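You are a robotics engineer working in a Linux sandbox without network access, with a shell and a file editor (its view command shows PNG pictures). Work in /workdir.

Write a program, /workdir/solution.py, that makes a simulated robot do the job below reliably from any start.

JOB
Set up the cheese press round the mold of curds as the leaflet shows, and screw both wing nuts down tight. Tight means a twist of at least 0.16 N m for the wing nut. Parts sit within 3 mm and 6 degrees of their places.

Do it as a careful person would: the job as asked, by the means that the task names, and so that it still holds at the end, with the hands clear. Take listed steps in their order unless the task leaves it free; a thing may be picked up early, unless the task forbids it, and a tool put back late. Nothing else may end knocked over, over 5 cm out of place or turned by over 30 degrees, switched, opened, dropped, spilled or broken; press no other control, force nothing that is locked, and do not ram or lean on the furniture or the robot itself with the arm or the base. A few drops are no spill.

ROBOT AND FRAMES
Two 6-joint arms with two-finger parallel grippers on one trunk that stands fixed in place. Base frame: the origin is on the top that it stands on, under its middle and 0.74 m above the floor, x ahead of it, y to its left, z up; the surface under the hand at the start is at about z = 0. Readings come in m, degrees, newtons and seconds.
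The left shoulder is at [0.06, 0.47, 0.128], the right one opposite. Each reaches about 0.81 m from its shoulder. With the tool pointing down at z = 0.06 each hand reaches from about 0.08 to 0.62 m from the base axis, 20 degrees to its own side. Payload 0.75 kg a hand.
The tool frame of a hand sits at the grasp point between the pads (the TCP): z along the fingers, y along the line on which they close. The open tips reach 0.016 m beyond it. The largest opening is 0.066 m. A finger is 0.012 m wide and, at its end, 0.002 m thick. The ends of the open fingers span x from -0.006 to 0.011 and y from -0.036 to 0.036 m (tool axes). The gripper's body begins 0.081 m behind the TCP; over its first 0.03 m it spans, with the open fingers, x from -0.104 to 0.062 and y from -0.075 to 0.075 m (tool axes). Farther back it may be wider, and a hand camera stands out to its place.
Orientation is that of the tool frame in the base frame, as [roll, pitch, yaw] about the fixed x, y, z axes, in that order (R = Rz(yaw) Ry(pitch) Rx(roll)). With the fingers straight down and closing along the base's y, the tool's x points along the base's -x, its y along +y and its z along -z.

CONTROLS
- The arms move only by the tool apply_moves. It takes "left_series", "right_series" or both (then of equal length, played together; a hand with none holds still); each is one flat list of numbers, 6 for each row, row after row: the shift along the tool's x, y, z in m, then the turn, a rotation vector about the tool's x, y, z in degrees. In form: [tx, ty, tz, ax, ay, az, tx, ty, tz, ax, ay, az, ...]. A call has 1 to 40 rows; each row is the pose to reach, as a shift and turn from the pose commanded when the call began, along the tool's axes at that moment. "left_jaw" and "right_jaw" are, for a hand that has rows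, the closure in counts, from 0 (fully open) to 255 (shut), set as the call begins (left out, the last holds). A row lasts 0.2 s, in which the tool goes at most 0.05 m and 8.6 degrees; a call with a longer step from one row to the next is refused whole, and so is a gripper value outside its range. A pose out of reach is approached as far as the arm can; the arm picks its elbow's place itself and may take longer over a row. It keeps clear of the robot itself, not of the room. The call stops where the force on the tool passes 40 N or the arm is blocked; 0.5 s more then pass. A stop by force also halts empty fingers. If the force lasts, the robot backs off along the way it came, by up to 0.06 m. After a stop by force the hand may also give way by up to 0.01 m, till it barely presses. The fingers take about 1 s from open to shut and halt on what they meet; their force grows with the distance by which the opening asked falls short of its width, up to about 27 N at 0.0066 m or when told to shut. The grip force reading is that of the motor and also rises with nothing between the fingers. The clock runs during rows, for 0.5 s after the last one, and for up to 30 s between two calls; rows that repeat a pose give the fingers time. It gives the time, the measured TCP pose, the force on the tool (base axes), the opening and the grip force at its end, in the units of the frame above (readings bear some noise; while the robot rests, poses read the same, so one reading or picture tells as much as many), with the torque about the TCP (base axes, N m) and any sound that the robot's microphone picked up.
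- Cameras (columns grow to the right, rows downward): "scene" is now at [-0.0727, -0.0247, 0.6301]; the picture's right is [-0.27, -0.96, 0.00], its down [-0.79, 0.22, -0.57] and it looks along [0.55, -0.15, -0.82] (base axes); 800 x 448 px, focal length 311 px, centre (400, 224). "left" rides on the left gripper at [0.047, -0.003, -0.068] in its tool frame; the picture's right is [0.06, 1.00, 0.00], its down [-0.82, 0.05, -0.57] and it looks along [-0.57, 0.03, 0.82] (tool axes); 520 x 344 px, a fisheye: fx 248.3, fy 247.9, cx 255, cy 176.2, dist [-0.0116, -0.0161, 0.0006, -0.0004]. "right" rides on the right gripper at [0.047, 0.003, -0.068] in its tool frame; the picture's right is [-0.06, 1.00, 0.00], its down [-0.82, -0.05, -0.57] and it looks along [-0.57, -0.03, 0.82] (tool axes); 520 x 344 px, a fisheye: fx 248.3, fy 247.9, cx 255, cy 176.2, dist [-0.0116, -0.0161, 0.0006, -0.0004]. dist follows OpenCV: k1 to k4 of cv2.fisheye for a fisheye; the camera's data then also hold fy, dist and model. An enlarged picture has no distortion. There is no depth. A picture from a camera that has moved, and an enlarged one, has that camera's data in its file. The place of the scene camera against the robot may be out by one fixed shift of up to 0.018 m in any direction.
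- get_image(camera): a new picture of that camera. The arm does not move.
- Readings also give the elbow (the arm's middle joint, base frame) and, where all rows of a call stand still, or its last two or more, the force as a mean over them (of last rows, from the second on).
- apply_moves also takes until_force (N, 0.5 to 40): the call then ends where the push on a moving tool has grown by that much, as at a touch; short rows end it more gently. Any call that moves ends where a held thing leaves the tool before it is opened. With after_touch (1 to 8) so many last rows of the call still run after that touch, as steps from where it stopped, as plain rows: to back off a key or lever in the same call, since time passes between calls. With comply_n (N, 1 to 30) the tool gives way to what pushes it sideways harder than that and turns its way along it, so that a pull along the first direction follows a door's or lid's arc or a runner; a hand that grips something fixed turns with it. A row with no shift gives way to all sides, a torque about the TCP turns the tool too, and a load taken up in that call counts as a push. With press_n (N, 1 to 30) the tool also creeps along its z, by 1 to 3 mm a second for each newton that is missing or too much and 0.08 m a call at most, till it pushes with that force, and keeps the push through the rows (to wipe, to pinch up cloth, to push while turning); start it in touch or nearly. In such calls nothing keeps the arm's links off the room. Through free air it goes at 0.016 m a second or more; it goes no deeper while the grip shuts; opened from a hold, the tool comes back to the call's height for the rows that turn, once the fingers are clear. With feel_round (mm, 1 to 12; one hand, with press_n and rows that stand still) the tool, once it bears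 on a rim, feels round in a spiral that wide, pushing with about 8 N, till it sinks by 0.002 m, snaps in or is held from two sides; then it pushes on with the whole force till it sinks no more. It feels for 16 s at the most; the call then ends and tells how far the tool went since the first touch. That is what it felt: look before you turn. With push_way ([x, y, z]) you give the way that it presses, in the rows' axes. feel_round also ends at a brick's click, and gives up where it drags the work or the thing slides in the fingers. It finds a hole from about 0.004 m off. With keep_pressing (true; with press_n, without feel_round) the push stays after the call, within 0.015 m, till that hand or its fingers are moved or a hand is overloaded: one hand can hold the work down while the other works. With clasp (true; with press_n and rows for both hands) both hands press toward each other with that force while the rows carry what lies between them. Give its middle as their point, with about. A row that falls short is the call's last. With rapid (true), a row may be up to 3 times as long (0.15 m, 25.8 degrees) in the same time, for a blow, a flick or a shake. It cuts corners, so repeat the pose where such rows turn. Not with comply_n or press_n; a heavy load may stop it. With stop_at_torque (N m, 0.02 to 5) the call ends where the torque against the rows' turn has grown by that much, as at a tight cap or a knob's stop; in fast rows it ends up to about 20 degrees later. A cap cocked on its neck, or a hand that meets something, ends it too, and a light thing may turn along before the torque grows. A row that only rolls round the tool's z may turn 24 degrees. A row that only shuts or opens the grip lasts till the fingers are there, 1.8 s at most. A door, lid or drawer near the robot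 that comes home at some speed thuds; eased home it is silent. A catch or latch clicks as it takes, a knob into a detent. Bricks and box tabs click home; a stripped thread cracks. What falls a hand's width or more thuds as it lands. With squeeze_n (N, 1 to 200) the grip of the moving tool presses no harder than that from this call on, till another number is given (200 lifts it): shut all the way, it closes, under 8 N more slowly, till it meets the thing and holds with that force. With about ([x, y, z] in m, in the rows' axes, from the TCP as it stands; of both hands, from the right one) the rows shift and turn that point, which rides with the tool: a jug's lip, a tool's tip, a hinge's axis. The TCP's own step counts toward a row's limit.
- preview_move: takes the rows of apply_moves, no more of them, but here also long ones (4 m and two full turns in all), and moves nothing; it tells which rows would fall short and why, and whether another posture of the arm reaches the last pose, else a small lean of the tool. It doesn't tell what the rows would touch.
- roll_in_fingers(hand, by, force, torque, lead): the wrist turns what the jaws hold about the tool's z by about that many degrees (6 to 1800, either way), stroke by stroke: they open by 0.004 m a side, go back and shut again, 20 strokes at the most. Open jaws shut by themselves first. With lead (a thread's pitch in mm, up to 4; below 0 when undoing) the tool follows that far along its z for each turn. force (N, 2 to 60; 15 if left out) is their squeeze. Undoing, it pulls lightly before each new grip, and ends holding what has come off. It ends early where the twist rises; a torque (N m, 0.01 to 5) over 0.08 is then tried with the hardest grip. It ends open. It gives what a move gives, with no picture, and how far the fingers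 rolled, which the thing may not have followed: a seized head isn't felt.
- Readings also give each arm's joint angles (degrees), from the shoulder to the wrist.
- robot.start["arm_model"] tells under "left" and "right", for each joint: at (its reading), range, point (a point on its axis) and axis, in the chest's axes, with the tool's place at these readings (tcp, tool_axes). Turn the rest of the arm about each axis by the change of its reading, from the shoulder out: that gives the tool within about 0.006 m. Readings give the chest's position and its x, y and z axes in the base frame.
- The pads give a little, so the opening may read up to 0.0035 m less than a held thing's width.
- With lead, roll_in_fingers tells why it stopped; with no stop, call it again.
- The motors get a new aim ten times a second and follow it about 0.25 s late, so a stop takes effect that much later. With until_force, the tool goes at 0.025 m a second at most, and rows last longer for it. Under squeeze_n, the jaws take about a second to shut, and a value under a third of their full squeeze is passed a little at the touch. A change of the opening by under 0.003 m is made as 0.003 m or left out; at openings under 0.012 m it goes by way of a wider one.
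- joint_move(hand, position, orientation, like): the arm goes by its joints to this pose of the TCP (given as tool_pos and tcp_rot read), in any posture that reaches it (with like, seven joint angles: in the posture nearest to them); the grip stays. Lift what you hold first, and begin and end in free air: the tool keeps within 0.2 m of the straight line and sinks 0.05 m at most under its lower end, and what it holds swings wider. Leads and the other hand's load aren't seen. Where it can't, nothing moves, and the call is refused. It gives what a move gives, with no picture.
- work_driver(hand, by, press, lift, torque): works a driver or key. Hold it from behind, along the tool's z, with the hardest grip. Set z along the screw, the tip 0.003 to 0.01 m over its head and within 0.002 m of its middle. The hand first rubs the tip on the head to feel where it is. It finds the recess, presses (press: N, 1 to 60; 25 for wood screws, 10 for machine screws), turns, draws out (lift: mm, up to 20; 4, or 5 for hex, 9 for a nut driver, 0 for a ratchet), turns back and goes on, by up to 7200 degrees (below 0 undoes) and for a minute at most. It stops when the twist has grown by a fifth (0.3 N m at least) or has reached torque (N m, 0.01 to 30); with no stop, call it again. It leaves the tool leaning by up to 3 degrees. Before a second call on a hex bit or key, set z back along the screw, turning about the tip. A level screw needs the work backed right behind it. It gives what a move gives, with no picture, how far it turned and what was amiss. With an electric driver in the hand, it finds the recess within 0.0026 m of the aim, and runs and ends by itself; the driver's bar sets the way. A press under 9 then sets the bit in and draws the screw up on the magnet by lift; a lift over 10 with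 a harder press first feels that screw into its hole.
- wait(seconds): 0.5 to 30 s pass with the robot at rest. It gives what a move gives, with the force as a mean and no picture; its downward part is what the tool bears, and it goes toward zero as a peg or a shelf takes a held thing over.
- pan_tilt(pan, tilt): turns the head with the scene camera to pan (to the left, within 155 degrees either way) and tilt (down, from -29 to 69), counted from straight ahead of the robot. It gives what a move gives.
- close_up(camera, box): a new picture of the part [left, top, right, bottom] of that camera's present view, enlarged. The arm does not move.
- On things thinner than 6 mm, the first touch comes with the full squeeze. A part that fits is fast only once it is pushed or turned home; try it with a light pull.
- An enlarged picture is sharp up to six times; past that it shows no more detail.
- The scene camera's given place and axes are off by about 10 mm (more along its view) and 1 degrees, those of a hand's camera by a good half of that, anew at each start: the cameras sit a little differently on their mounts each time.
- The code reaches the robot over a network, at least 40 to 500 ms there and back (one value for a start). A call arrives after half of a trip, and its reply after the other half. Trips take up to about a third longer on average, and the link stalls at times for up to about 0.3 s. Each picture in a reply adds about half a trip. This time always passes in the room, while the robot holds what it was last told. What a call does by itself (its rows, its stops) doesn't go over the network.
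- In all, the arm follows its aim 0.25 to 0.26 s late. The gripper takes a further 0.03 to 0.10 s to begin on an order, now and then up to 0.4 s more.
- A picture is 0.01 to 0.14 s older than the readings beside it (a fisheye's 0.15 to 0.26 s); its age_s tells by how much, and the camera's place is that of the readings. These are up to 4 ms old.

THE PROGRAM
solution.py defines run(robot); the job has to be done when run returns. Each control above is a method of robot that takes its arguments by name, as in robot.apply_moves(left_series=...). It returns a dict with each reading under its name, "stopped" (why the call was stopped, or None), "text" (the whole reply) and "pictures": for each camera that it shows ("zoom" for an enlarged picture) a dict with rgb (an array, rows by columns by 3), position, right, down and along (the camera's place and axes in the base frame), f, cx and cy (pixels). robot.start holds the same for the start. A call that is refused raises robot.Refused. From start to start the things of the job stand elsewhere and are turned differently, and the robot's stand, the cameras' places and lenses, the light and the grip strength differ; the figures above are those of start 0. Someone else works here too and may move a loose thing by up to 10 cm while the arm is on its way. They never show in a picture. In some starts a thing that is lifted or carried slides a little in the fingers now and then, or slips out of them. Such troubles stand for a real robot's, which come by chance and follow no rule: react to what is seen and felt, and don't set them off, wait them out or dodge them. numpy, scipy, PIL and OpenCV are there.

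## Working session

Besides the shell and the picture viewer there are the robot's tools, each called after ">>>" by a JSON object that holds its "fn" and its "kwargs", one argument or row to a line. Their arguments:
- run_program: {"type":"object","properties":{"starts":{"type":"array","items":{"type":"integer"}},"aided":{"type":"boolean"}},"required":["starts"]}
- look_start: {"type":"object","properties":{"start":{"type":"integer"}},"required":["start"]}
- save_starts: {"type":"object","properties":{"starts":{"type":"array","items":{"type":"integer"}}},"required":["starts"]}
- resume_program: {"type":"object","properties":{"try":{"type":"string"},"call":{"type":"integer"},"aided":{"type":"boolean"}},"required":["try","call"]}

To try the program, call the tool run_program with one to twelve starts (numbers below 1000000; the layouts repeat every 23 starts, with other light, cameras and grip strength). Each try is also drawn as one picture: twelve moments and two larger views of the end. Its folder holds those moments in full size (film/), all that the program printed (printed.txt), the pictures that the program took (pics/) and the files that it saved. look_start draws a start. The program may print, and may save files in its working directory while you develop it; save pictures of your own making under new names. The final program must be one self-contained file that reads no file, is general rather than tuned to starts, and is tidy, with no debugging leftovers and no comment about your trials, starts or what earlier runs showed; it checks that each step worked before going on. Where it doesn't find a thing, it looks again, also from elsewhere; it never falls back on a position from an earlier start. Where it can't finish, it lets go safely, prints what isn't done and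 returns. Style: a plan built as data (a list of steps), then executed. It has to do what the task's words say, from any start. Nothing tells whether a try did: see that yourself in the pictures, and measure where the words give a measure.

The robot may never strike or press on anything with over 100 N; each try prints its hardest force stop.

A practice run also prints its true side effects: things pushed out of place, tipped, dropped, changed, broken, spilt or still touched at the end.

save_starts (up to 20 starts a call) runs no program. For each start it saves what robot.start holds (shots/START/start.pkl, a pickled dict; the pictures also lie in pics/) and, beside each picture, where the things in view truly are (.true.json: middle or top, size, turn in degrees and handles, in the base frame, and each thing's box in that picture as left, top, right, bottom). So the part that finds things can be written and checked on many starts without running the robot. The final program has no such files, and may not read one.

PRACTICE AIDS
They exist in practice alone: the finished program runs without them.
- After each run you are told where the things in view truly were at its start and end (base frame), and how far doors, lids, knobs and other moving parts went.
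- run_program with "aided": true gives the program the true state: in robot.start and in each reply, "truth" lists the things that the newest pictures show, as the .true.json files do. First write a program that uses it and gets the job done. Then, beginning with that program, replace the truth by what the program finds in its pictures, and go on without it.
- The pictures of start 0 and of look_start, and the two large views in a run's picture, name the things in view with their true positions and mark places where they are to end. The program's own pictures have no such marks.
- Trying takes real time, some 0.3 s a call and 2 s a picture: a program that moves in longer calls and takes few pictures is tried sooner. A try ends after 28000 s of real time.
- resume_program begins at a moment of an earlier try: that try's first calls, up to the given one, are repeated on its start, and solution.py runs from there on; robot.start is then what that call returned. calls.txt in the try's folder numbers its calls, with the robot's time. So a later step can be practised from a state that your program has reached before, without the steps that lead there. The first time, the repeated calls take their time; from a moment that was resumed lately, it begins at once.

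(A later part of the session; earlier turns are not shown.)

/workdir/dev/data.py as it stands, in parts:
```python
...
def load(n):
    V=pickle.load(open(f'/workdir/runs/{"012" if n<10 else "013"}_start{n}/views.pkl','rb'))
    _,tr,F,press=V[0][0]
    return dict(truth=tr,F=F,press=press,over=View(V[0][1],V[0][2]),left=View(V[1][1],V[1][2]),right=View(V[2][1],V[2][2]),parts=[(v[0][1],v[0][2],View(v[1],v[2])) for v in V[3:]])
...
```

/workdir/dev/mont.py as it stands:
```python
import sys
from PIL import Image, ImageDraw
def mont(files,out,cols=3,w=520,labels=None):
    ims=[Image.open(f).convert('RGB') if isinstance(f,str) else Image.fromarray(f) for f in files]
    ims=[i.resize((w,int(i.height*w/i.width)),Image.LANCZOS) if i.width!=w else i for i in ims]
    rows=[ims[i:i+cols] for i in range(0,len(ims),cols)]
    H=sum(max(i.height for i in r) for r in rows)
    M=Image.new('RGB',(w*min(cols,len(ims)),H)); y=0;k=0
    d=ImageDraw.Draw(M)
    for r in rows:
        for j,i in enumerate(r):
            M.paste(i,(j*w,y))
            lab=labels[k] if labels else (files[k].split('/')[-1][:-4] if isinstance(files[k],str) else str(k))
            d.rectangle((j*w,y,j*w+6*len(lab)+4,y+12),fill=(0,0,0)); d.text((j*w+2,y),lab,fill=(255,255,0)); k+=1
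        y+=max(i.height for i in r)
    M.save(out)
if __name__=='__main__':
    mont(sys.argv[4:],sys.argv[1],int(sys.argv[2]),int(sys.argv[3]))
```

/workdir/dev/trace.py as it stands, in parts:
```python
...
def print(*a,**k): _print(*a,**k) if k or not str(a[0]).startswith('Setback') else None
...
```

>>> {"fn": "run_program", "kwargs": {
  "starts": [4,5,8,9,14,16,0,2,3,11,13,17],
  "aided": true
}}

```text
start 4: the program ran to its end; ended at 1421 s after 681 calls; force stops 0; side effects: none; picture: runs/033_start4/film.png
truly, at the start (base frame, m): drip pan middle [0.183, 0.321, 0.021], turned 6.0 degrees; cheese mold middle [0.473, 0.351, 0.053], turned 65.0 degrees; follower disc middle [0.358, -0.229, 0.026], turned 158.0 degrees; pusher block middle [0.396, -0.43, 0.035], turned 18.0 degrees; cross bar middle [0.455, -0.305, 0.02], turned -90.0 degrees; thrust collar middle [0.251, -0.257, 0.017], turned 81.0 degrees; thrust collar middle [0.17, -0.269, 0.007], turned 28.0 degrees; wing nut middle [0.223, -0.354, 0.019], turned -161.0 degrees; wing nut middle [0.249, -0.44, 0.019], turned -141.0 degrees; cheese press base middle [0.305, 0.0, 0.095], turned -90.0 degrees; blue peg board middle [0.355, -0.305, 0.009], turned -90.0 degrees; cheese press leaflet middle [0.645, 0.0, 0.133], turned -90.0 degrees; blue cutting board middle [0.32, 0.346, 0.005], turned -100.0 degrees
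truly, at the end (base frame, m): drip pan middle [0.307, 0.0, 0.044], turned 13.0 degrees; cheese mold middle [0.307, -0.001, 0.079], turned 6.0 degrees; follower disc middle [0.308, -0.001, 0.105], turned -175.0 degrees; pusher block middle [0.308, -0.001, 0.124], turned 39.0 degrees; cross bar middle [0.304, 0.0, 0.159], turned -90.0 degrees; thrust collar middle [0.305, -0.099, 0.176], turned 93.0 degrees; thrust collar middle [0.305, 0.101, 0.176], turned -74.0 degrees; wing nut middle [0.305, 0.1, 0.195], turned 50.0 degrees; wing nut middle [0.305, -0.1, 0.195], turned 148.0 degrees; blue cutting board middle [0.32, 0.346, 0.005], turned -100.0 degrees; blue peg board middle [0.355, -0.305, 0.009], turned -90.0 degrees
The right wing nut bore a twist of 0.51 N m.
The left wing nut bore a twist of 0.42 N m.
The press is set up and tight.
cpu 243

start 5: the program ran to its end; ended at 1132 s after 339 calls; force stops 0; side effects: none; picture: runs/033_start5/film.png
truly, at the start (base frame, m): drip pan middle [0.222, 0.24, 0.021], turned -84.0 degrees; cheese mold middle [0.426, 0.333, 0.053], turned -64.0 degrees; follower disc middle [0.339, -0.317, 0.026], turned 84.0 degrees; pusher block middle [0.342, -0.541, 0.021], turned -7.0 degrees; cross bar middle [0.461, -0.447, 0.02], turned 101.0 degrees; thrust collar middle [0.188, -0.32, 0.017], turned 99.0 degrees; thrust collar middle [0.187, -0.378, 0.017], turned 39.0 degrees; wing nut middle [0.279, -0.452, 0.019], turned -88.0 degrees; wing nut middle [0.233, -0.295, 0.019], turned 60.0 degrees; blue peg board middle [0.348, -0.358, 0.009], turned -94.0 degrees; blue cutting board middle [0.326, 0.291, 0.005], turned -95.0 degrees
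truly, at the end (base frame, m): drip pan middle [0.304, -0.049, 0.044], turned -97.0 degrees; cheese mold middle [0.303, -0.049, 0.08], turned -132.0 degrees; follower disc middle [0.304, -0.05, 0.105], turned 103.0 degrees; pusher block middle [0.319, -0.128, 0.073], turned 47.0 degrees; cross bar middle [0.461, -0.447, 0.02], turned 101.0 degrees; thrust collar middle [0.189, -0.32, 0.017], turned 99.0 degrees; thrust collar middle [0.187, -0.378, 0.017], turned 39.0 degrees; wing nut middle [0.279, -0.455, 0.019], turned -88.0 degrees; wing nut middle [0.233, -0.295, 0.019], turned 60.0 degrees; blue peg board middle [0.348, -0.358, 0.009], turned -94.0 degrees; blue cutting board middle [0.326, 0.291, 0.005], turned -95.0 degrees
Not done: pusher, cross bar, right collar, left collar, right wing nut, left wing nut, running the left wing nut down, tightening the right wing nut, tightening the left wing nut
cpu 393

start 8: the program ran to its end; ended at 1619 s after 987 calls; force stops 1, the hardest at 43 N; side effects: none; picture: runs/033_start8/film.png
truly, at the start (base frame, m): drip pan middle [0.194, 0.172, 0.021], turned -87.0 degrees; cheese mold middle [0.441, 0.299, 0.053], turned -83.0 degrees; follower disc middle [0.363, -0.33, 0.026], turned -19.0 degrees; pusher block middle [0.393, -0.43, 0.035], turned 25.0 degrees; cross bar middle [0.455, -0.373, 0.02], turned -93.0 degrees; thrust collar middle [0.143, -0.319, 0.007], turned -121.0 degrees; thrust collar middle [0.208, -0.441, 0.017], turned 124.0 degrees; wing nut middle [0.217, -0.324, 0.019], turned 137.0 degrees; wing nut middle [0.172, -0.381, 0.009], turned 143.0 degrees; blue cutting board middle [0.32, 0.237, 0.005], turned -89.0 degrees; blue peg board middle [0.355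, -0.369, 0.009], turned -93.0 degrees
truly, at the end (base frame, m): drip pan middle [0.305, -0.051, 0.044], turned -90.0 degrees; cheese mold middle [0.306, -0.052, 0.079], turned -124.0 degrees; follower disc middle [0.306, -0.051, 0.105], turned 16.0 degrees; pusher block middle [0.306, -0.051, 0.124], turned 82.0 degrees; cross bar middle [0.305, -0.05, 0.159], turned -90.0 degrees; thrust collar middle [0.305, -0.15, 0.176], turned -119.0 degrees; thrust collar middle [0.305, 0.05, 0.176], turned 43.0 degrees; wing nut middle [0.305, -0.15, 0.195], turned 151.0 degrees; wing nut middle [0.305, 0.05, 0.195], turned 40.0 degrees; blue peg board middle [0.355, -0.369, 0.009], turned -93.0 degrees; blue cutting board middle [0.32, 0.237, 0.005], turned -89.0 degrees
The right wing nut bore a twist of 0.44 N m.
The left wing nut bore a twist of 0.47 N m.
The press is set up and tight.
cpu 350

start 9: the program ran to its end; ended at 1458 s after 694 calls; force stops 0; side effects: none; picture: runs/033_start9/film.png
truly, at the start (base frame, m): drip pan middle [0.195, 0.253, 0.021], turned 85.0 degrees; cheese mold middle [0.411, 0.219, 0.053], turned -65.0 degrees; follower disc middle [0.356, -0.385, 0.026], turned -118.0 degrees; pusher block middle [0.518, -0.31, 0.035], turned -156.0 degrees; cross bar middle [0.455, -0.355, 0.02], turned -90.0 degrees; thrust collar middle [0.148, -0.336, 0.007], turned -166.0 degrees; thrust collar middle [0.195, -0.196, 0.01], turned -179.0 degrees; wing nut middle [0.249, -0.343, 0.019], turned 51.0 degrees; wing nut middle [0.196, -0.376, 0.019], turned 109.0 degrees; blue peg board middle [0.355, -0.355, 0.009], turned -90.0 degrees; blue cutting board middle [0.32, 0.274, 0.005], turned -80.0 degrees
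truly, at the end (base frame, m): drip pan middle [0.306, -0.051, 0.044], turned 69.0 degrees; cheese mold middle [0.307, -0.051, 0.079], turned -91.0 degrees; follower disc middle [0.307, -0.05, 0.105], turned -93.0 degrees; pusher block middle [0.306, -0.05, 0.124], turned -128.0 degrees; cross bar middle [0.306, -0.049, 0.159], turned -90.0 degrees; thrust collar middle [0.304, -0.15, 0.176], turned -174.0 degrees; thrust collar middle [0.304, 0.05, 0.176], turned -94.0 degrees; wing nut middle [0.305, -0.15, 0.195], turned -139.0 degrees; wing nut middle [0.305, 0.05, 0.195], turned 110.0 degrees; blue peg board middle [0.355, -0.355, 0.009], turned -90.0 degrees; blue cutting board middle [0.32, 0.274, 0.005], turned -80.0 degrees
The right wing nut bore a twist of 0.47 N m.
The left wing nut bore a twist of 0.48 N m.
The press is set up and tight.
cpu 269

start 14: the program ran to its end; ended at 1520 s after 629 calls; force stops 0; side effects: none; picture: runs/033_start14/film.png
truly, at the start (base frame, m): drip pan middle [0.235, 0.285, 0.021], turned -74.0 degrees; cheese mold middle [0.443, 0.248, 0.053], turned -33.0 degrees; follower disc middle [0.312, -0.251, 0.026], turned -58.0 degrees; pusher block middle [0.387, -0.421, 0.035], turned 4.0 degrees; cross bar middle [0.455, -0.355, 0.02], turned -90.0 degrees; thrust collar middle [0.293, -0.4, 0.017], turned 89.0 degrees; thrust collar middle [0.196, -0.354, 0.017], turned -155.0 degrees; wing nut middle [0.179, -0.262, 0.01], turned -103.0 degrees; wing nut middle [0.224, -0.508, 0.009], turned 28.0 degrees; blue cutting board middle [0.308, 0.249, 0.005], turned -96.0 degrees; blue peg board middle [0.355, -0.355, 0.009], turned -90.0 degrees
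truly, at the end (base frame, m): drip pan middle [0.306, -0.051, 0.044], turned -141.0 degrees; cheese mold middle [0.307, -0.052, 0.079], turned -90.0 degrees; follower disc middle [0.308, -0.051, 0.105], turned -26.0 degrees; pusher block middle [0.308, -0.051, 0.124], turned 28.0 degrees; cross bar middle [0.305, -0.049, 0.159], turned -90.0 degrees; thrust collar middle [0.305, -0.15, 0.176], turned 129.0 degrees; thrust collar middle [0.305, 0.051, 0.176], turned 107.0 degrees; wing nut middle [0.202, -0.01, 0.011], turned -23.0 degrees; wing nut middle [0.305, -0.15, 0.201], turned 94.0 degrees; blue peg board middle [0.355, -0.355, 0.009], turned -90.0 degrees; blue cutting board middle [0.308, 0.249, 0.005], turned -96.0 degrees
Not done: left wing nut, running the left wing nut down, tightening the right wing nut, tightening the left wing nut
cpu 349

start 16: the program ran to its end; ended at 1484 s after 745 calls; force stops 0; side effects: none; picture: runs/033_start16/film.png
truly, at the start (base frame, m): drip pan middle [0.222, 0.315, 0.021], turned -141.0 degrees; cheese mold middle [0.458, 0.291, 0.053], turned 171.0 degrees; follower disc middle [0.34, -0.29, 0.026], turned -90.0 degrees; pusher block middle [0.556, -0.398, 0.021], turned -81.0 degrees; cross bar middle [0.349, -0.497, 0.02], turned -94.0 degrees; thrust collar middle [0.191, -0.296, 0.017], turned -67.0 degrees; thrust collar middle [0.153, -0.254, 0.007], turned -61.0 degrees; wing nut middle [0.25, -0.434, 0.019], turned -78.0 degrees; wing nut middle [0.167, -0.383, 0.009], turned 117.0 degrees; blue peg board middle [0.355, -0.355, 0.009], turned -90.0 degrees; blue cutting board middle [0.347, 0.276, 0.005], turned -82.0 degrees; cheese press base middle [0.305,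 -0.05, 0.095], turned -90.0 degrees
truly, at the end (base frame, m): drip pan middle [0.305, -0.051, 0.044], turned 148.0 degrees; cheese mold middle [0.306, -0.052, 0.079], turned 102.0 degrees; follower disc middle [0.306, -0.052, 0.105], turned -68.0 degrees; pusher block middle [0.307, -0.051, 0.124], turned -132.0 degrees; cross bar middle [0.305, -0.05, 0.159], turned -90.0 degrees; thrust collar middle [0.305, 0.05, 0.176], turned -21.0 degrees; thrust collar middle [0.306, -0.15, 0.176], turned -69.0 degrees; wing nut middle [0.305, 0.05, 0.195], turned 39.0 degrees; wing nut middle [0.305, -0.15, 0.195], turned -23.0 degrees; blue peg board middle [0.355, -0.355, 0.009], turned -90.0 degrees; blue cutting board middle [0.347, 0.276, 0.005], turned -82.0 degrees
The right wing nut bore a twist of 0.42 N m.
The left wing nut bore a twist of 0.46 N m.
The press is set up and tight.
cpu 281

start 0: the program ran to its end; ended at 1494 s after 790 calls; force stops 0; side effects: none; picture: runs/033_start0/film.png
truly, at the start (base frame, m): drip pan middle [0.174, 0.251, 0.02], turned -39.0 degrees; cheese mold middle [0.464, 0.299, 0.053], turned -140.0 degrees; follower disc middle [0.444, -0.352, 0.026], turned -7.0 degrees; pusher block middle [0.336, -0.332, 0.035], turned 160.0 degrees; cross bar middle [0.433, -0.45, 0.02], turned -177.0 degrees; thrust collar middle [0.19, -0.469, 0.011], turned 99.0 degrees; thrust collar middle [0.292, -0.275, 0.017], turned -153.0 degrees; wing nut middle [0.168, -0.239, 0.009], turned -91.0 degrees; wing nut middle [0.191, -0.34, 0.009], turned 61.0 degrees; blue cutting board middle [0.349, 0.299, 0.005], turned -87.0 degrees; blue peg board middle [0.363, -0.337, 0.009], turned -88.0 degrees
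truly, at the end (base frame, m): drip pan middle [0.305, -0.05, 0.044], turned -29.0 degrees; cheese mold middle [0.306, -0.051, 0.079], turned 180.0 degrees; follower disc middle [0.306, -0.051, 0.105], turned 39.0 degrees; pusher block middle [0.305, -0.051, 0.124], turned -160.0 degrees; cross bar middle [0.305, -0.05, 0.159], turned -90.0 degrees; thrust collar middle [0.305, 0.05, 0.176], turned -171.0 degrees; thrust collar middle [0.305, -0.15, 0.176], turned -141.0 degrees; wing nut middle [0.305, -0.15, 0.195], turned 18.0 degrees; wing nut middle [0.305, 0.05, 0.195], turned 49.0 degrees; blue peg board middle [0.363, -0.337, 0.009], turned -88.0 degrees; blue cutting board middle [0.349, 0.299, 0.005], turned -87.0 degrees
The right wing nut bore a twist of 0.50 N m.
The left wing nut bore a twist of 0.52 N m.
The press is set up and tight.
cpu 300

start 2: the program ran to its end; ended at 1618 s after 687 calls; force stops 0; side effects: none; picture: runs/033_start2/film.png
truly, at the start (base frame, m): drip pan middle [0.176, 0.309, 0.019], turned -142.0 degrees; cheese mold middle [0.459, 0.353, 0.053], turned 38.0 degrees; follower disc middle [0.341, -0.187, 0.026], turned -88.0 degrees; pusher block middle [0.317, -0.385, 0.035], turned 34.0 degrees; cross bar middle [0.468, -0.361, 0.02], turned -43.0 degrees; thrust collar middle [0.184, -0.24, 0.012], turned 90.0 degrees; thrust collar middle [0.148, -0.138, 0.007], turned 92.0 degrees; wing nut middle [0.237, -0.331, 0.019], turned -21.0 degrees; wing nut middle [0.288, -0.11, 0.011], turned 1.0 degrees; cheese press base middle [0.305, 0.05, 0.095], turned -90.0 degrees; blue peg board middle [0.359, -0.252, 0.009], turned -88.0 degrees; cheese press leaflet middle [0.645, 0.05,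 0.133], turned -90.0 degrees; blue cutting board middle [0.357, 0.352, 0.005], turned -91.0 degrees
truly, at the end (base frame, m): drip pan middle [0.306, 0.049, 0.044], turned -101.0 degrees; cheese mold middle [0.306, 0.049, 0.079], turned -10.0 degrees; follower disc middle [0.307, 0.049, 0.105], turned -50.0 degrees; pusher block middle [0.307, 0.048, 0.124], turned 93.0 degrees; cross bar middle [0.306, 0.05, 0.159], turned -90.0 degrees; thrust collar middle [0.305, 0.15, 0.176], turned 74.0 degrees; thrust collar middle [0.305, -0.05, 0.176], turned 81.0 degrees; wing nut middle [0.305, 0.15, 0.195], turned 34.0 degrees; wing nut middle [0.305, -0.05, 0.195], turned -26.0 degrees; blue cutting board middle [0.357, 0.352, 0.005], turned -91.0 degrees; blue peg board middle [0.359, -0.252, 0.009], turned -88.0 degrees
The right wing nut bore a twist of 0.44 N m.
The left wing nut bore a twist of 0.45 N m.
The press is set up and tight.
cpu 254

start 3: the program ran to its end; ended at 1922 s after 987 calls; force stops 0; side effects: none; picture: runs/033_start3/film.png
truly, at the start (base frame, m): drip pan middle [0.197, 0.323, 0.021], turned 103.0 degrees; cheese mold middle [0.487, 0.349, 0.053], turned 167.0 degrees; follower disc middle [0.34, -0.19, 0.026], turned -90.0 degrees; pusher block middle [0.326, -0.363, 0.035], turned 103.0 degrees; cross bar middle [0.474, -0.207, 0.02], turned 69.0 degrees; thrust collar middle [0.155, -0.31, 0.007], turned 103.0 degrees; thrust collar middle [0.168, -0.132, 0.01], turned -86.0 degrees; wing nut middle [0.138, -0.135, 0.009], turned 62.0 degrees; wing nut middle [0.175, -0.39, 0.009], turned 148.0 degrees; cheese press base middle [0.305, 0.05, 0.095], turned -90.0 degrees; blue peg board middle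 [0.355, -0.255, 0.009], turned -90.0 degrees; cheese press leaflet middle [0.645, 0.05, 0.133], turned -90.0 degrees; blue cutting board middle [0.345, 0.347, 0.005], turned -84.0 degrees
truly, at the end (base frame, m): drip pan middle [0.305, 0.049, 0.044], turned 144.0 degrees; cheese mold middle [0.305, 0.048, 0.079], turned 117.0 degrees; follower disc middle [0.305, 0.05, 0.105], turned -63.0 degrees; pusher block middle [0.306, 0.05, 0.124], turned 140.0 degrees; cross bar middle [0.305, 0.051, 0.159], turned 90.0 degrees; thrust collar middle [0.305, -0.05, 0.176], turned 106.0 degrees; thrust collar middle [0.304, 0.15, 0.176], turned -160.0 degrees; wing nut middle [0.305, -0.05, 0.195], turned -18.0 degrees; wing nut middle [0.305, 0.15, 0.195], turned 50.0 degrees; blue cutting board middle [0.345, 0.347, 0.005], turned -84.0 degrees; blue peg board middle [0.355, -0.255, 0.009], turned -90.0 degrees
The right wing nut bore a twist of 0.41 N m.
The left wing nut bore a twist of 0.52 N m.
The press is set up and tight.
cpu 392

start 11: the program ran to its end; ended at 1537 s after 738 calls; force stops 0; side effects: none; picture: runs/033_start11/film.png
truly, at the start (base frame, m): drip pan middle [0.227, 0.39, 0.021], turned -124.0 degrees; cheese mold middle [0.402, 0.334, 0.053], turned -84.0 degrees; follower disc middle [0.34, -0.24, 0.026], turned -90.0 degrees; pusher block middle [0.366, -0.418, 0.035], turned 78.0 degrees; cross bar middle [0.48, -0.269, 0.02], turned 108.0 degrees; thrust collar middle [0.209, -0.171, 0.017], turned -170.0 degrees; thrust collar middle [0.229, -0.381, 0.017], turned 79.0 degrees; wing nut middle [0.177, -0.301, 0.011], turned 70.0 degrees; wing nut middle [0.15, -0.236, 0.009], turned -15.0 degrees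; blue cutting board middle [0.347, 0.349, 0.005], turned -84.0 degrees; blue peg board middle [0.355, -0.305, 0.009], turned -90.0 degrees
truly, at the end (base frame, m): drip pan middle [0.305, -0.001, 0.044], turned 162.0 degrees; cheese mold middle [0.305, 0.0, 0.079], turned -145.0 degrees; follower disc middle [0.306, 0.001, 0.105], turned -55.0 degrees; pusher block middle [0.306, 0.001, 0.124], turned 95.0 degrees; cross bar middle [0.305, 0.0, 0.159], turned 90.0 degrees; thrust collar middle [0.305, 0.1, 0.176], turned -139.0 degrees; thrust collar middle [0.305, -0.1, 0.176], turned 103.0 degrees; wing nut middle [0.305, 0.1, 0.195], turned -61.0 degrees; wing nut middle [0.305, -0.1, 0.195], turned -120.0 degrees; blue cutting board middle [0.347, 0.349, 0.005], turned -84.0 degrees; blue peg board middle [0.355, -0.305, 0.009], turned -90.0 degrees
The right wing nut bore a twist of 0.47 N m.
The left wing nut bore a twist of 0.51 N m.
The press is set up and tight.
cpu 293

start 13: the program ran to its end; ended at 1409 s after 690 calls; force stops 0; side effects: none; picture: runs/033_start13/film.png
truly, at the start (base frame, m): drip pan middle [0.243, 0.184, 0.021], turned -101.0 degrees; cheese mold middle [0.452, 0.306, 0.053], turned 84.0 degrees; follower disc middle [0.34, -0.29, 0.026], turned -90.0 degrees; pusher block middle [0.367, -0.378, 0.035], turned -139.0 degrees; cross bar middle [0.506, -0.293, 0.02], turned 94.0 degrees; thrust collar middle [0.284, -0.437, 0.017], turned 57.0 degrees; thrust collar middle [0.16, -0.243, 0.007], turned 60.0 degrees; wing nut middle [0.177, -0.322, 0.009], turned 89.0 degrees; wing nut middle [0.231, -0.412, 0.019], turned 81.0 degrees; blue peg board middle [0.355, -0.355, 0.009],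 turned -90.0 degrees; blue cutting board middle [0.31, 0.254, 0.005], turned -89.0 degrees; cheese press base middle [0.305, -0.05, 0.095], turned -90.0 degrees
truly, at the end (base frame, m): drip pan middle [0.305, -0.049, 0.044], turned -98.0 degrees; cheese mold middle [0.305, -0.048, 0.079], turned 42.0 degrees; follower disc middle [0.305, -0.046, 0.105], turned -66.0 degrees; pusher block middle [0.305, -0.046, 0.124], turned -79.0 degrees; cross bar middle [0.306, -0.049, 0.159], turned 90.0 degrees; thrust collar middle [0.305, -0.15, 0.176], turned 105.0 degrees; thrust collar middle [0.305, 0.05, 0.176], turned 95.0 degrees; wing nut middle [0.305, 0.05, 0.195], turned -140.0 degrees; wing nut middle [0.305, -0.15, 0.195], turned -124.0 degrees; blue peg board middle [0.355, -0.355, 0.009], turned -90.0 degrees; blue cutting board middle [0.31, 0.254, 0.005], turned -89.0 degrees
The right wing nut bore a twist of 0.52 N m.
The left wing nut bore a twist of 0.43 N m.
The press is set up and tight.
cpu 260

start 17: the program ran to its end; ended at 2118 s after 1332 calls; force stops 0; side effects: none; picture: runs/033_start17/film.png
truly, at the start (base frame, m): drip pan middle [0.249, 0.386, 0.021], turned 129.0 degrees; cheese mold middle [0.446, 0.31, 0.053], turned -13.0 degrees; follower disc middle [0.333, -0.285, 0.026], turned -53.0 degrees; pusher block middle [0.363, -0.438, 0.021], turned -167.0 degrees; cross bar middle [0.45, -0.214, 0.02], turned -86.0 degrees; thrust collar middle [0.148, -0.381, 0.007], turned 95.0 degrees; thrust collar middle [0.181, -0.296, 0.012], turned -96.0 degrees; wing nut middle [0.232, -0.188, 0.019], turned 10.0 degrees; wing nut middle [0.157, -0.157, 0.009], turned -142.0 degrees; cheese press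 base middle [0.305, 0.05, 0.095], turned -90.0 degrees; blue peg board middle [0.355, -0.255, 0.009], turned -90.0 degrees; cheese press leaflet middle [0.638, 0.083, 0.133], turned -91.0 degrees; blue cutting board middle [0.346, 0.385, 0.005], turned -88.0 degrees
truly, at the end (base frame, m): drip pan middle [0.305, 0.049, 0.044], turned 63.0 degrees; cheese mold middle [0.305, 0.049, 0.079], turned -53.0 degrees; follower disc middle [0.305, 0.049, 0.105], turned -3.0 degrees; pusher block middle [0.306, 0.049, 0.124], turned -110.0 degrees; cross bar middle [0.306, 0.05, 0.159], turned -90.0 degrees; thrust collar middle [0.305, -0.05, 0.176], turned -160.0 degrees; thrust collar middle [0.305, 0.15, 0.176], turned -152.0 degrees; wing nut middle [0.305, 0.15, 0.195], turned 36.0 degrees; wing nut middle [0.305, -0.05, 0.195], turned 160.0 degrees; blue cutting board middle [0.346, 0.385, 0.005], turned -88.0 degrees; blue peg board middle [0.355, -0.255, 0.009], turned -90.0 degrees
The right wing nut bore a twist of 0.50 N m.
The left wing nut bore a twist of 0.46 N m.
The press is set up and tight.
cpu 454
```

```bash
cd /workdir; sed -n '/STEP pusher/,$p' runs/033_start5/trace.txt | cut -c1-230 | head -70
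```

```text
[181] STEP pusher t 434.2
[185]  seen pusher 0.77 [ 362.38 -518.     21.34] tilt 89.3 roll -2 err [ 0.22 -0.78  0.34]
[185]  no move 0.0
[185]  move right cost 2.39 width 42 open 58 gripcost 0.00 lean 37 42 to [ 369.7  -405.68   13.03] 10 0.2 s 
[194]   held pusher 0.87 [-0.8 -0.4  0.1  0.7 -0.9 -0.4] gap 40.7 err [ 0.31 -0.82  0.01]
[197]   held pusher 0.81 [ 0.1  0.1  0.1 -0.1  0.2 -0.1] gap 40.7 err [-0.09 -0.64  0.19]
[201]   lowered [ 369.3 -406.1   17.9] -> [ 368.8 -404.5   13.5] left 0.4 [-7.2, 0.1, 8.4] err [ 0.4  -0.67 -0.  ]
[209]  seen pusher 0.90 [ 369.78 -404.3    35.1 ] tilt 0.7 roll 0 err [ 0.07 -0.19  0.1 ]
[209]  move right cost 0.43 width 42 open 58 gripcost 0.00 lean 1 0 to [319.97 -27.18  97.68] 0 0.2 s 
[217]   held pusher 0.35 [ 6.4  0.2 -0.2  0.6  4.2  0.2] gap 40.4 err [-1.57  0.23 26.29]
[219] SETBACK the right arm was stopped: stopped in row 14 (right hand): the held thing left the tool; the commanded pose is now the measured one ['persist', 'mount', 'insert', 'travel']
[225] found 2 views 10 s {'pusher': [[320, -27, 123]], 'bar': [[480, -422, 20]], 'collar': [[205, -356, 16], [206, -298, 16]], 'nut': [[251, -272, 19], [301, -432, 19]]}
[230]  seen pusher 0.32 [292.21 -27.2   96.47] tilt 14.6 roll 2 err [-41.65  77.35  23.47]
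[234] found 2 views 10 s {'pusher': [[352, -112, 54]], 'bar': [[480, -422, 20]], 'collar': [[205, -356, 16], [206, -298, 16]], 'nut': [[251, -272, 19], [301, -432, 19]]}
[238]  seen pusher 0.77 [ 334.11 -105.04   73.29] tilt 74.2 roll 5 err [ 0.25 -0.49  0.29]
[238]  no move 0.6
[238]  no move 3.0
[238]  no move 4.1
[238] SETBACK no grip is free ['main', 'persist', 'mount', 'next_move']
[243] found 2 views 11 s {'pusher': [[334, -105, 73]], 'bar': [[480, -422, 20]], 'collar': [[205, -356, 16], [206, -298, 16]], 'nut': [[251, -272, 19], [301, -432, 19]]}
[249]  seen pusher 0.85 [ 334.35 -104.96   72.59] tilt 77.1 roll -5 err [ 0.48 -0.41 -0.41]
[249]  no move 0.4
[249]  no move 2.8
[249]  no move 4.3
[249] SETBACK no grip is free ['main', 'persist', 'mount', 'next_move']
[254] found 2 views 10 s {'pusher': [[334, -105, 73]], 'bar': [[480, -422, 20]], 'collar': [[205, -356, 16], [206, -298, 16]], 'nut': [[250, -272, 19], [301, -432, 19]]}
[259]  seen pusher 0.82 [ 334.51 -105.07   73.31] tilt 77.1 roll 0 err [ 0.65 -0.52  0.31]
[259]  no move 0.4
[259]  no move 2.7
[259]  no move 4.4
[259] SETBACK no grip is free ['main', 'persist', 'mount', 'next_move']
[264] found 2 views 11 s {'pusher': [[335, -105, 73]], 'bar': [[480, -422, 20]], 'collar': [[205, -356, 16], [206, -298, 16]], 'nut': [[251, -272, 19], [301, -432, 19]]}
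[269]  seen pusher 0.73 [ 333.64 -105.06   71.37] tilt 75.4 roll -20 err [-0.22 -0.51 -1.63]
[269]  no move 0.4
[269]  no move 2.8
[269]  no move 4.4
[269] SETBACK no grip is free ['main', 'persist', 'mount', 'next_move']
[274] found 2 views 10 s {'pusher': [[334, -105, 71]], 'bar': [[480, -422, 20]], 'collar': [[205, -356, 16], [206, -298, 16]], 'nut': [[250, -272, 19], [301, -432, 19]]}
[278]  seen pusher 0.75 [ 334.18 -104.91   71.74] tilt 76.0 roll -42 err [ 0.32 -0.36 -1.26]
[278]  no move 0.4
[278]  no move 2.5
[278]  no move 4.2
[278] SETBACK no grip is free ['main', 'persist', 'mount', 'next_move']
[283] found 2 views 10 s {'pusher': [[334, -105, 72]], 'bar': [[480, -422, 20]], 'collar': [[205, -356, 16], [206, -298, 16]], 'nut': [[250, -272, 19], [301, -432, 19]]}
[287]  seen pusher 0.80 [ 333.98 -104.89   72.37] tilt 75.8 roll -64 err [ 0.11 -0.34 -0.63]
[287]  no move 0.5
[287]  no move 2.8
[287]  no move 4.4
[287] SETBACK no grip is free ['main', 'persist', 'mount', 'next_move']
[292] found 2 views 10 s {'pusher': [[334, -105, 72]], 'bar': [[480, -422, 20]], 'collar': [[205, -356, 16], [206, -298, 16]], 'nut': [[251, -272, 19], [301, -432, 19]]}
[298]  seen pusher 0.74 [ 333.44 -105.58   72.04] tilt 76.1 roll -60 err [-0.43 -1.03 -0.96]
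[298]  no move 0.5
[298]  no move 2.9
[298]  no move 4.4
[298] SETBACK no grip is free ['main', 'persist', 'mount', 'next_move']
[303] found 2 views 11 s {'pusher': [[333, -106, 72]], 'bar': [[480, -422, 20]], 'collar': [[205, -356, 16], [206, -298, 16]], 'nut': [[251, -272, 19], [301, -432, 19]]}
[308]  seen pusher 0.79 [ 334.27 -104.92   72.39] tilt 75.3 roll -49 err [ 0.41 -0.37 -0.61]
[308]  no move 0.4
[308]  no move 2.6
[308]  no move 3.4
[308] SETBACK no grip is free ['main', 'persist', 'mount', 'next_move']
[313] found 2 views 9 s {'pusher': [[334, -105, 72]], 'bar': [[480, -422, 20]], 'collar': [[205, -356, 16], [206, -298, 16]], 'nut': [[251, -272, 19], [301, -432, 19]]}
[317]  seen pusher 0.81 [ 334.1  -104.62   72.13] tilt 74.9 roll -54 err [ 0.24 -0.08 -0.87]
[317]  no move 0.5
[317]  no move 2.7
[317]  no move 4.2
[317] SETBACK no grip is free ['main', 'persist', 'mount', 'next_move']
[322] found 2 views 10 s {'pusher': [[334, -105, 72]], 'bar': [[480, -422, 20]], 'collar': [[205, -356, 16], [206, -298, 16]], 'nut': [[251, -272, 19], [301, -432, 19]]}
[327]  seen pusher 0.77 [ 333.86 -105.09   72.75] tilt 76.3 roll -52 err [-0.   -0.54 -0.25]
[327]  no move 0.4
```

```bash
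cd /workdir; sed -n '/STEP right wing nut/,$p' runs/033_start14/trace.txt | cut -c1-230 | head -90
```

```text
[352] STEP right wing nut t 677.2
[357]  seen nut 0.81 [ 242.52 -504.07    8.85] tilt 132.7 roll -0 err [ 0.14 -0.11 -0.15]
[357]  no move 0.0
[357]  move right cost 6.27 width 13 open 19 gripcost 1.40 lean 43 60 to [ 372.93 -415.07   13.92] 30 7.2 s G:hub
[357]  move right cost 2.17 width 13 open 23 gripcost 0.60 lean 43 0 to [ 380.13 -404.15   18.88] 90 1.7 s G:hub
[367]   held nut 0.82 [ 0.4 -0.  -0.5 -0.9  1.5  1.2] gap 12.5 err [-0.47 -0.83 -0.08]
[370]   held nut 0.86 [-0.  -0.  -0.1 -0.4  0.5 -0.9] gap 12.5 err [-0.28 -0.12  0.69]
[375]   lowered [ 379.8 -404.    21.5] -> [ 380.5 -404.6   19.7] left 0.8 [-5.1, -1.7, 17.8] err [-0.47 -0.21  0.69]
[382]  seen nut 0.79 [ 367.96 -409.27   18.86] tilt 91.4 roll 19 err [-0.89 -0.01 -0.14]
[382]  no move 0.0
[382]  move right cost 3.80 width 16 open 25 gripcost 1.00 lean 18 49 to [ 305.65 -371.51   13.92] 30 2.7 s G:wing
[391]   held nut 0.82 [ 1.2 -0.1 -0.9 -2.9 -1.2 -2.3] gap 14.4 err [-0.31 -0.13  0.03]
[393]   held nut 0.84 [ 0.3  0.3 -0.8  2.3 -1.3  0.5] gap 14.4 err [ 0.78 -0.68  0.95]
[397]   lowered [ 305.7 -371.    21.2] -> [ 304.7 -371.1   16.7] left -0.7 [1.2, 0.4, 1.4] err [ 0.45 -0.86  1.84]
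[405]  seen nut 0.82 [ 303.66 -371.03   21.24] tilt 0.6 roll 1 err [ 0.03 -0.41  0.24]
[405]  move right cost 0.47 width 18 open 32 gripcost 0.00 lean 1 0 to [ 321.39 -145.52  191.  ] 0 0.0 s G:hub
[414]   held nut 0.83 [ 0.1  0.3 -1.2 -0.   1.   0.2] gap 16.8 err [-0.35 -0.64  0.79]
[418]   held nut 0.82 [-1.5 -0.2  1.2 -0.9  3.1  0.4] gap 16.8 err [-0.13  0.23 -0.26]
[422]   lowered [ 320.9 -145.2  194.7] -> [ 321.4 -145.   190. ] left 4.0 [1.0, -0.5, 11.7] err [-0.02  0.5  -0.32]
[425]   thread True dz -1.3 [ -1.9  -2.9 -19.6] gap 16.8 err [ 0.25 -0.92 -0.63]
[432]  seen nut 0.80 [ 321.4  -145.39  201.5 ] tilt 2.1 roll -1 err [0.01 0.13 0.5 ]
[432] STEP left wing nut t 857.5
[437]  seen nut 0.81 [ 196.11 -258.19    9.88] tilt 143.8 roll -1 err [ 0.09  0.02 -0.12]
[437]  no move 0.0
[437]  no move 4.3
[437]  move right cost 2.71 width 13 open 23 gripcost 0.30 lean 54 0 to [145.85 -10.13   8.88] 90 1.7 s G:hub
[446]   held nut 0.84 [ 2.  -0.  -0.5  1.4 -1.8 -0.8] gap 12.9 err [ 0.21 -0.28 -0.86]
[450]   held nut 0.85 [ 0.3 -0.1 -0.3 -2.6  0.1 -1. ] gap 12.9 err [-0.58  0.35  0.17]
[458]   lowered [146.1 -10.3  12.9] -> [147.4  -9.3   9.4] left 0.5 [-0.1, -1.0, 14.0] err [-0.03  0.32  0.39]
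[465]  seen nut 0.77 [139.28  -1.63   8.6 ] tilt 91.6 roll -19 err [-0.31 -0.11 -0.4 ]
[465]  no move 0.0
[465]  move left cost 3.89 width 16 open 25 gripcost 1.00 lean 18 49 to [275.07 267.07  13.92] 30 3.5 s G:wing
[481]   held nut 0.85 [ 0.4  1.2 -0.7  0.3 -1.9 -0.5] gap 14.4 err [-0.12 -0.02 -0.65]
[482] SETBACK the left arm was stopped: stopped in row 6 (left hand): the held thing left the tool; the commanded pose is now the measured one ['persist', 'mount', 'insert', 'travel']
[488] found 2 views 1 s {'nut': [[225, -20, 11]]}
[493]  seen nut 0.81 [224.89 -19.54  11.88] tilt 0.9 roll -1 err [ 0.2  -0.49  0.88]
[493]  no move 0.1
[493]  no move 3.3
[493]  no move 1.4
[493] SETBACK no grip is free ['main', 'persist', 'mount', 'next_move']
[498] found 2 views 1 s {'nut': [[225, -20, 11]]}
[503]  seen nut 0.79 [224.66 -19.56  12.61] tilt 2.7 roll 1 err [-0.03 -0.51  1.61]
[503]  no move 0.1
[503]  no move 3.1
[503]  no move 1.4
[503] SETBACK no grip is free ['main', 'persist', 'mount', 'next_move']
[508] found 2 views 1 s {'nut': [[225, -20, 11]]}
[513]  seen nut 0.80 [225.13 -19.24  11.08] tilt 1.2 roll 1 err [ 0.44 -0.19  0.08]
[513]  no move 0.0
[513]  no move 2.5
[513]  no move 1.2
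[513] SETBACK no grip is free ['main', 'persist', 'mount', 'next_move']
[518] found 2 views 1 s {'nut': [[225, -20, 11]]}
[523]  seen nut 0.79 [224.82 -19.66  11.81] tilt 1.3 roll -0 err [ 0.13 -0.61  0.81]
[523]  no move 0.1
[523]  no move 2.8
[523]  no move 1.5
[523] SETBACK no grip is free ['main', 'persist', 'mount', 'next_move']
[528] found 2 views 1 s {'nut': [[225, -20, 11]]}
[534]  seen nut 0.80 [224.72 -19.57  11.89] tilt 1.0 roll -1 err [ 0.03 -0.51  0.89]
[534]  no move 0.1
[534]  move right cost 10.44 width 42 open 50 gripcost 4.60 lean 53 23 to [141.51  74.35   3.92] 30 3.0 s G:scoop
[534]  move right cost 10.40 width 42 open 50 gripcost 4.60 lean 53 38 to [136.97 -68.7    8.88] 90 1.5 s G:scoop
[545] SETBACK the right arm was stopped: stopped in row 8 (right hand): the held thing left the tool; the commanded pose is now the measured one ['persist', 'mount', 'take', 'lift', 'rise_by', 'slide']
[551] found 2 views 1 s {'nut': [[218, -21, 11]]}
[557]  seen nut 0.82 [218.05 -20.78  11.32] tilt 0.9 roll 1 err [ 0.35 -0.69  0.32]
[557]  no move 0.1
[557]  move right cost 10.48 width 42 open 50 gripcost 4.60 lean 52 23 to [141.51  74.35   3.92] 30 3.2 s G:scoop
[557]  move right cost 10.44 width 42 open 50 gripcost 4.60 lean 52 38 to [136.97 -68.7    8.88] 90 1.5 s G:scoop
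[570] SETBACK the fingers missed the part ['main', 'persist', 'mount', 'take']
[575] found 2 views 1 s {'nut': [[218, -6, 11]]}
[581]  seen nut 0.81 [218.14  -6.6   11.36] tilt 0.8 roll 0 err [ 0.52 -0.51  0.36]
[581]  no move 0.0
[581]  no move 2.2
[581]  no move 0.7
[581] SETBACK no grip is free ['main', 'persist', 'mount', 'next_move']
[587] found 2 views 1 s {'nut': [[218, -6, 11]]}
[594]  seen nut 0.82 [218.09  -6.7   11.26] tilt 0.8 roll 0 err [ 0.47 -0.61  0.26]
[594]  no move 0.1
[594]  no move 1.9
[594]  no move 0.7
[594] SETBACK no grip is free ['main', 'persist', 'mount', 'next_move']
[600] found 2 views 1 s {'nut': [[218, -6, 11]]}
[605]  seen nut 0.79 [218.18  -6.3   10.98] tilt 1.4 roll 1 err [ 0.56 -0.21 -0.02]
[605]  no move 0.1
[605]  no move 2.3
[605]  no move 0.8
[605] SETBACK no grip is free ['main', 'persist', 'mount', 'next_move']
[610] found 2 views 1 s {'nut': [[218, -6, 11]]}
[616]  seen nut 0.77 [217.51  -6.84  12.7 ] tilt 1.0 roll 1 err [-0.11 -0.75  1.7 ]
```

View /workdir/runs/033_start5/film.png

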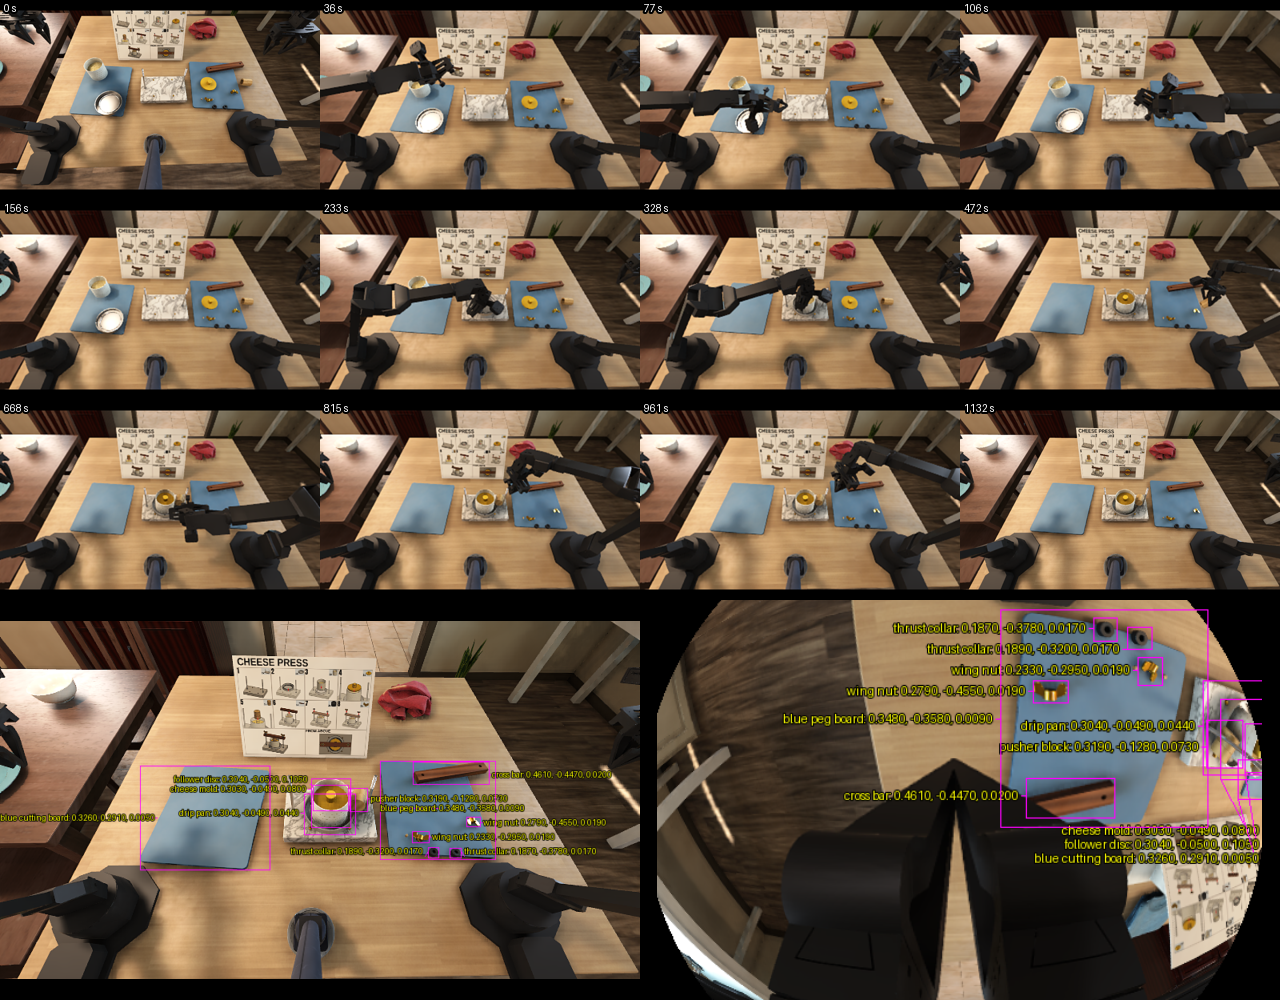

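```bash
cd /workdir; for r in runs/033_*; do echo "== $r"; grep -E "SETBACK|PRESS MOVED" $r/trace.txt | grep -v "no grip is free" | cut -c1-200 | sed 's/; the commanded pose is now the measured one//' ; done; ls runs/033_start5/*held_pusher*; ls runs/033_start14/*seen_nut* | tail -8
```

```text
== runs/033_start0
[329] SETBACK the right arm cannot reach there ['mount', 'take', 'travel', 'follow', 'send', 'command']
[342] SETBACK the right arm cannot reach there ['mount', 'take', 'travel', 'follow', 'send', 'command']
== runs/033_start11
[145] SETBACK the part has been moved ['persist', 'mount', 'take', 'check_unmoved']
[248] SETBACK the right arm was stopped: stopped in row 5 (right hand): the held thing left the tool ['persist', 'mount', 'insert', 'travel']
== runs/033_start13
[442] SETBACK the left hand is held back ['persist', 'mount', 'take', 'align']
== runs/033_start14
[482] SETBACK the left arm was stopped: stopped in row 6 (left hand): the held thing left the tool ['persist', 'mount', 'insert', 'travel']
[545] SETBACK the right arm was stopped: stopped in row 8 (right hand): the held thing left the tool ['persist', 'mount', 'take', 'lift', 'rise_by', 'slide'
[570] SETBACK the fingers missed the part ['main', 'persist', 'mount', 'take']
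== runs/033_start16
[467] SETBACK the right arm was stopped: stopped in row 6 (right hand): the held thing left the tool ['persist', 'mount', 'take', 'lift', 'rise_by', 'slide'
== runs/033_start17
[506] SETBACK the right arm cannot reach there ['take', 'align', 'slide', 'send', 'command']
== runs/033_start2
== runs/033_start3
[173] SETBACK the part has been moved ['persist', 'mount', 'take', 'check_unmoved']
[511] SETBACK the right arm cannot reach there ['take', 'align', 'slide', 'send', 'command']
[559] SETBACK the right arm cannot reach there ['take', 'align', 'slide', 'send', 'command']
[612] SETBACK the right arm cannot reach there ['take', 'align', 'slide', 'send', 'command']
== runs/033_start4
== runs/033_start5
[219] SETBACK the right arm was stopped: stopped in row 14 (right hand): the held thing left the tool ['persist', 'mount', 'insert', 'travel']
== runs/033_start8
[420] SETBACK the right arm cannot reach there ['take', 'align', 'slide', 'send', 'command']
[525] SETBACK the right arm was stopped: stopped in row 2 (right hand): the force on the tool passed its limit at 43 N (the readings are from after the stop); the commanded pose is now the measured on
[565] SETBACK the right arm cannot reach there ['take', 'align', 'slide', 'send', 'command']
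[595] SETBACK the right arm cannot reach there ['mount', 'take', 'travel', 'follow', 'send', 'command']
== runs/033_start9
[144] SETBACK the part has been moved ['persist', 'mount', 'take', 'check_unmoved']
runs/033_start5/v021_194_held_pusher.jpg
runs/033_start5/v022_197_held_pusher.jpg
runs/033_start5/v025_217_held_pusher.jpg
runs/033_start14/v096_594_seen_nut.jpg
runs/033_start14/v097_594_seen_nut.jpg
runs/033_start14/v100_605_seen_nut.jpg
runs/033_start14/v101_605_seen_nut.jpg
runs/033_start14/v104_616_seen_nut.jpg
runs/033_start14/v105_616_seen_nut.jpg
runs/033_start14/v108_627_seen_nut.jpg
runs/033_start14/v109_627_seen_nut.jpg
```

```bash
cd /workdir; python3 dev/mont.py /tmp/m.png 3 520 runs/033_start5/v025_217_held_pusher.jpg runs/033_start5/v02[6-9]* runs/033_start5/v03[0-4]* runs/033_start14/v108* runs/033_start14/v109*; ls runs/033_start5/v02[6-9]* runs/033_start5/v03[0-4]*; python3 - <<'EOF'
import pickle,numpy as np
L=pickle.load(open('/workdir/runs/033_start5/log.pkl','rb'))
for i in range(209,221):
    n,k,r=L[i]
    t=[x for x in r.get('truth') or [] if 'pusher' in x['name']]
    print(i,n,r.get('clock'),r.get('right_tool_pos'),r.get('right_finger_gap'),r.get('right_gripper_force'),k.get('right_jaw'),[(x['centre'],x['tilt']) for x in t], (r.get('stopped') or '')[:50])
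EOF
```

```text
runs/033_start5/v026_225_survey.jpg
runs/033_start5/v027_225_survey.jpg
runs/033_start5/v028_230_seen_pusher.jpg
runs/033_start5/v029_230_seen_pusher.jpg
runs/033_start5/v030_234_survey.jpg
runs/033_start5/v031_234_survey.jpg
runs/033_start5/v032_238_seen_pusher.jpg
runs/033_start5/v033_238_seen_pusher.jpg
runs/033_start5/v034_243_survey.jpg
209 close_up None None None None None [([0.351, -0.428, 0.035], 0)] 
210 apply_moves 502.4 [0.3849, -0.4181, 0.1147] 0.0587 0.1 31 [([0.351, -0.428, 0.035], 0)] 
211 apply_moves 507.1 [0.3506, -0.4303, 0.0876] 0.0587 0.0 None [([0.351, -0.428, 0.035], 0)] 
212 close_up None None None None None [([0.351, -0.428, 0.035], 0)] 
213 apply_moves 510.0 [0.3517, -0.4292, 0.0459] 0.0587 0.1 None [([0.351, -0.428, 0.035], 0)] 
214 close_up None None None None None [([0.351, -0.428, 0.035], 0)] 
215 apply_moves 513.0 [0.3515, -0.4289, 0.0455] 0.041 22.9 255 [([0.351, -0.428, 0.035], 0)] 
216 apply_moves 516.0 [0.3509, -0.4295, 0.0859] 0.0404 22.8 None [([0.346, -0.432, 0.049], 7)] 
217 close_up None None None None None [([0.346, -0.432, 0.049], 7)] 
218 apply_moves 519.9 [0.3754, -0.3798, 0.1526] 0.0404 23.5 None [([0.371, -0.382, 0.115], 9)] 
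219 apply_moves 524.3 [0.3115, -0.0466, 0.1642] 0.0 18.2 None [([0.319, -0.128, 0.073], 77)] stopped in row 14 (right hand): the held thing lef
220 apply_moves 525.9 [0.3116, -0.0465, 0.1644] 0.0 18.0 255 [([0.319, -0.128, 0.073], 77)] 
```

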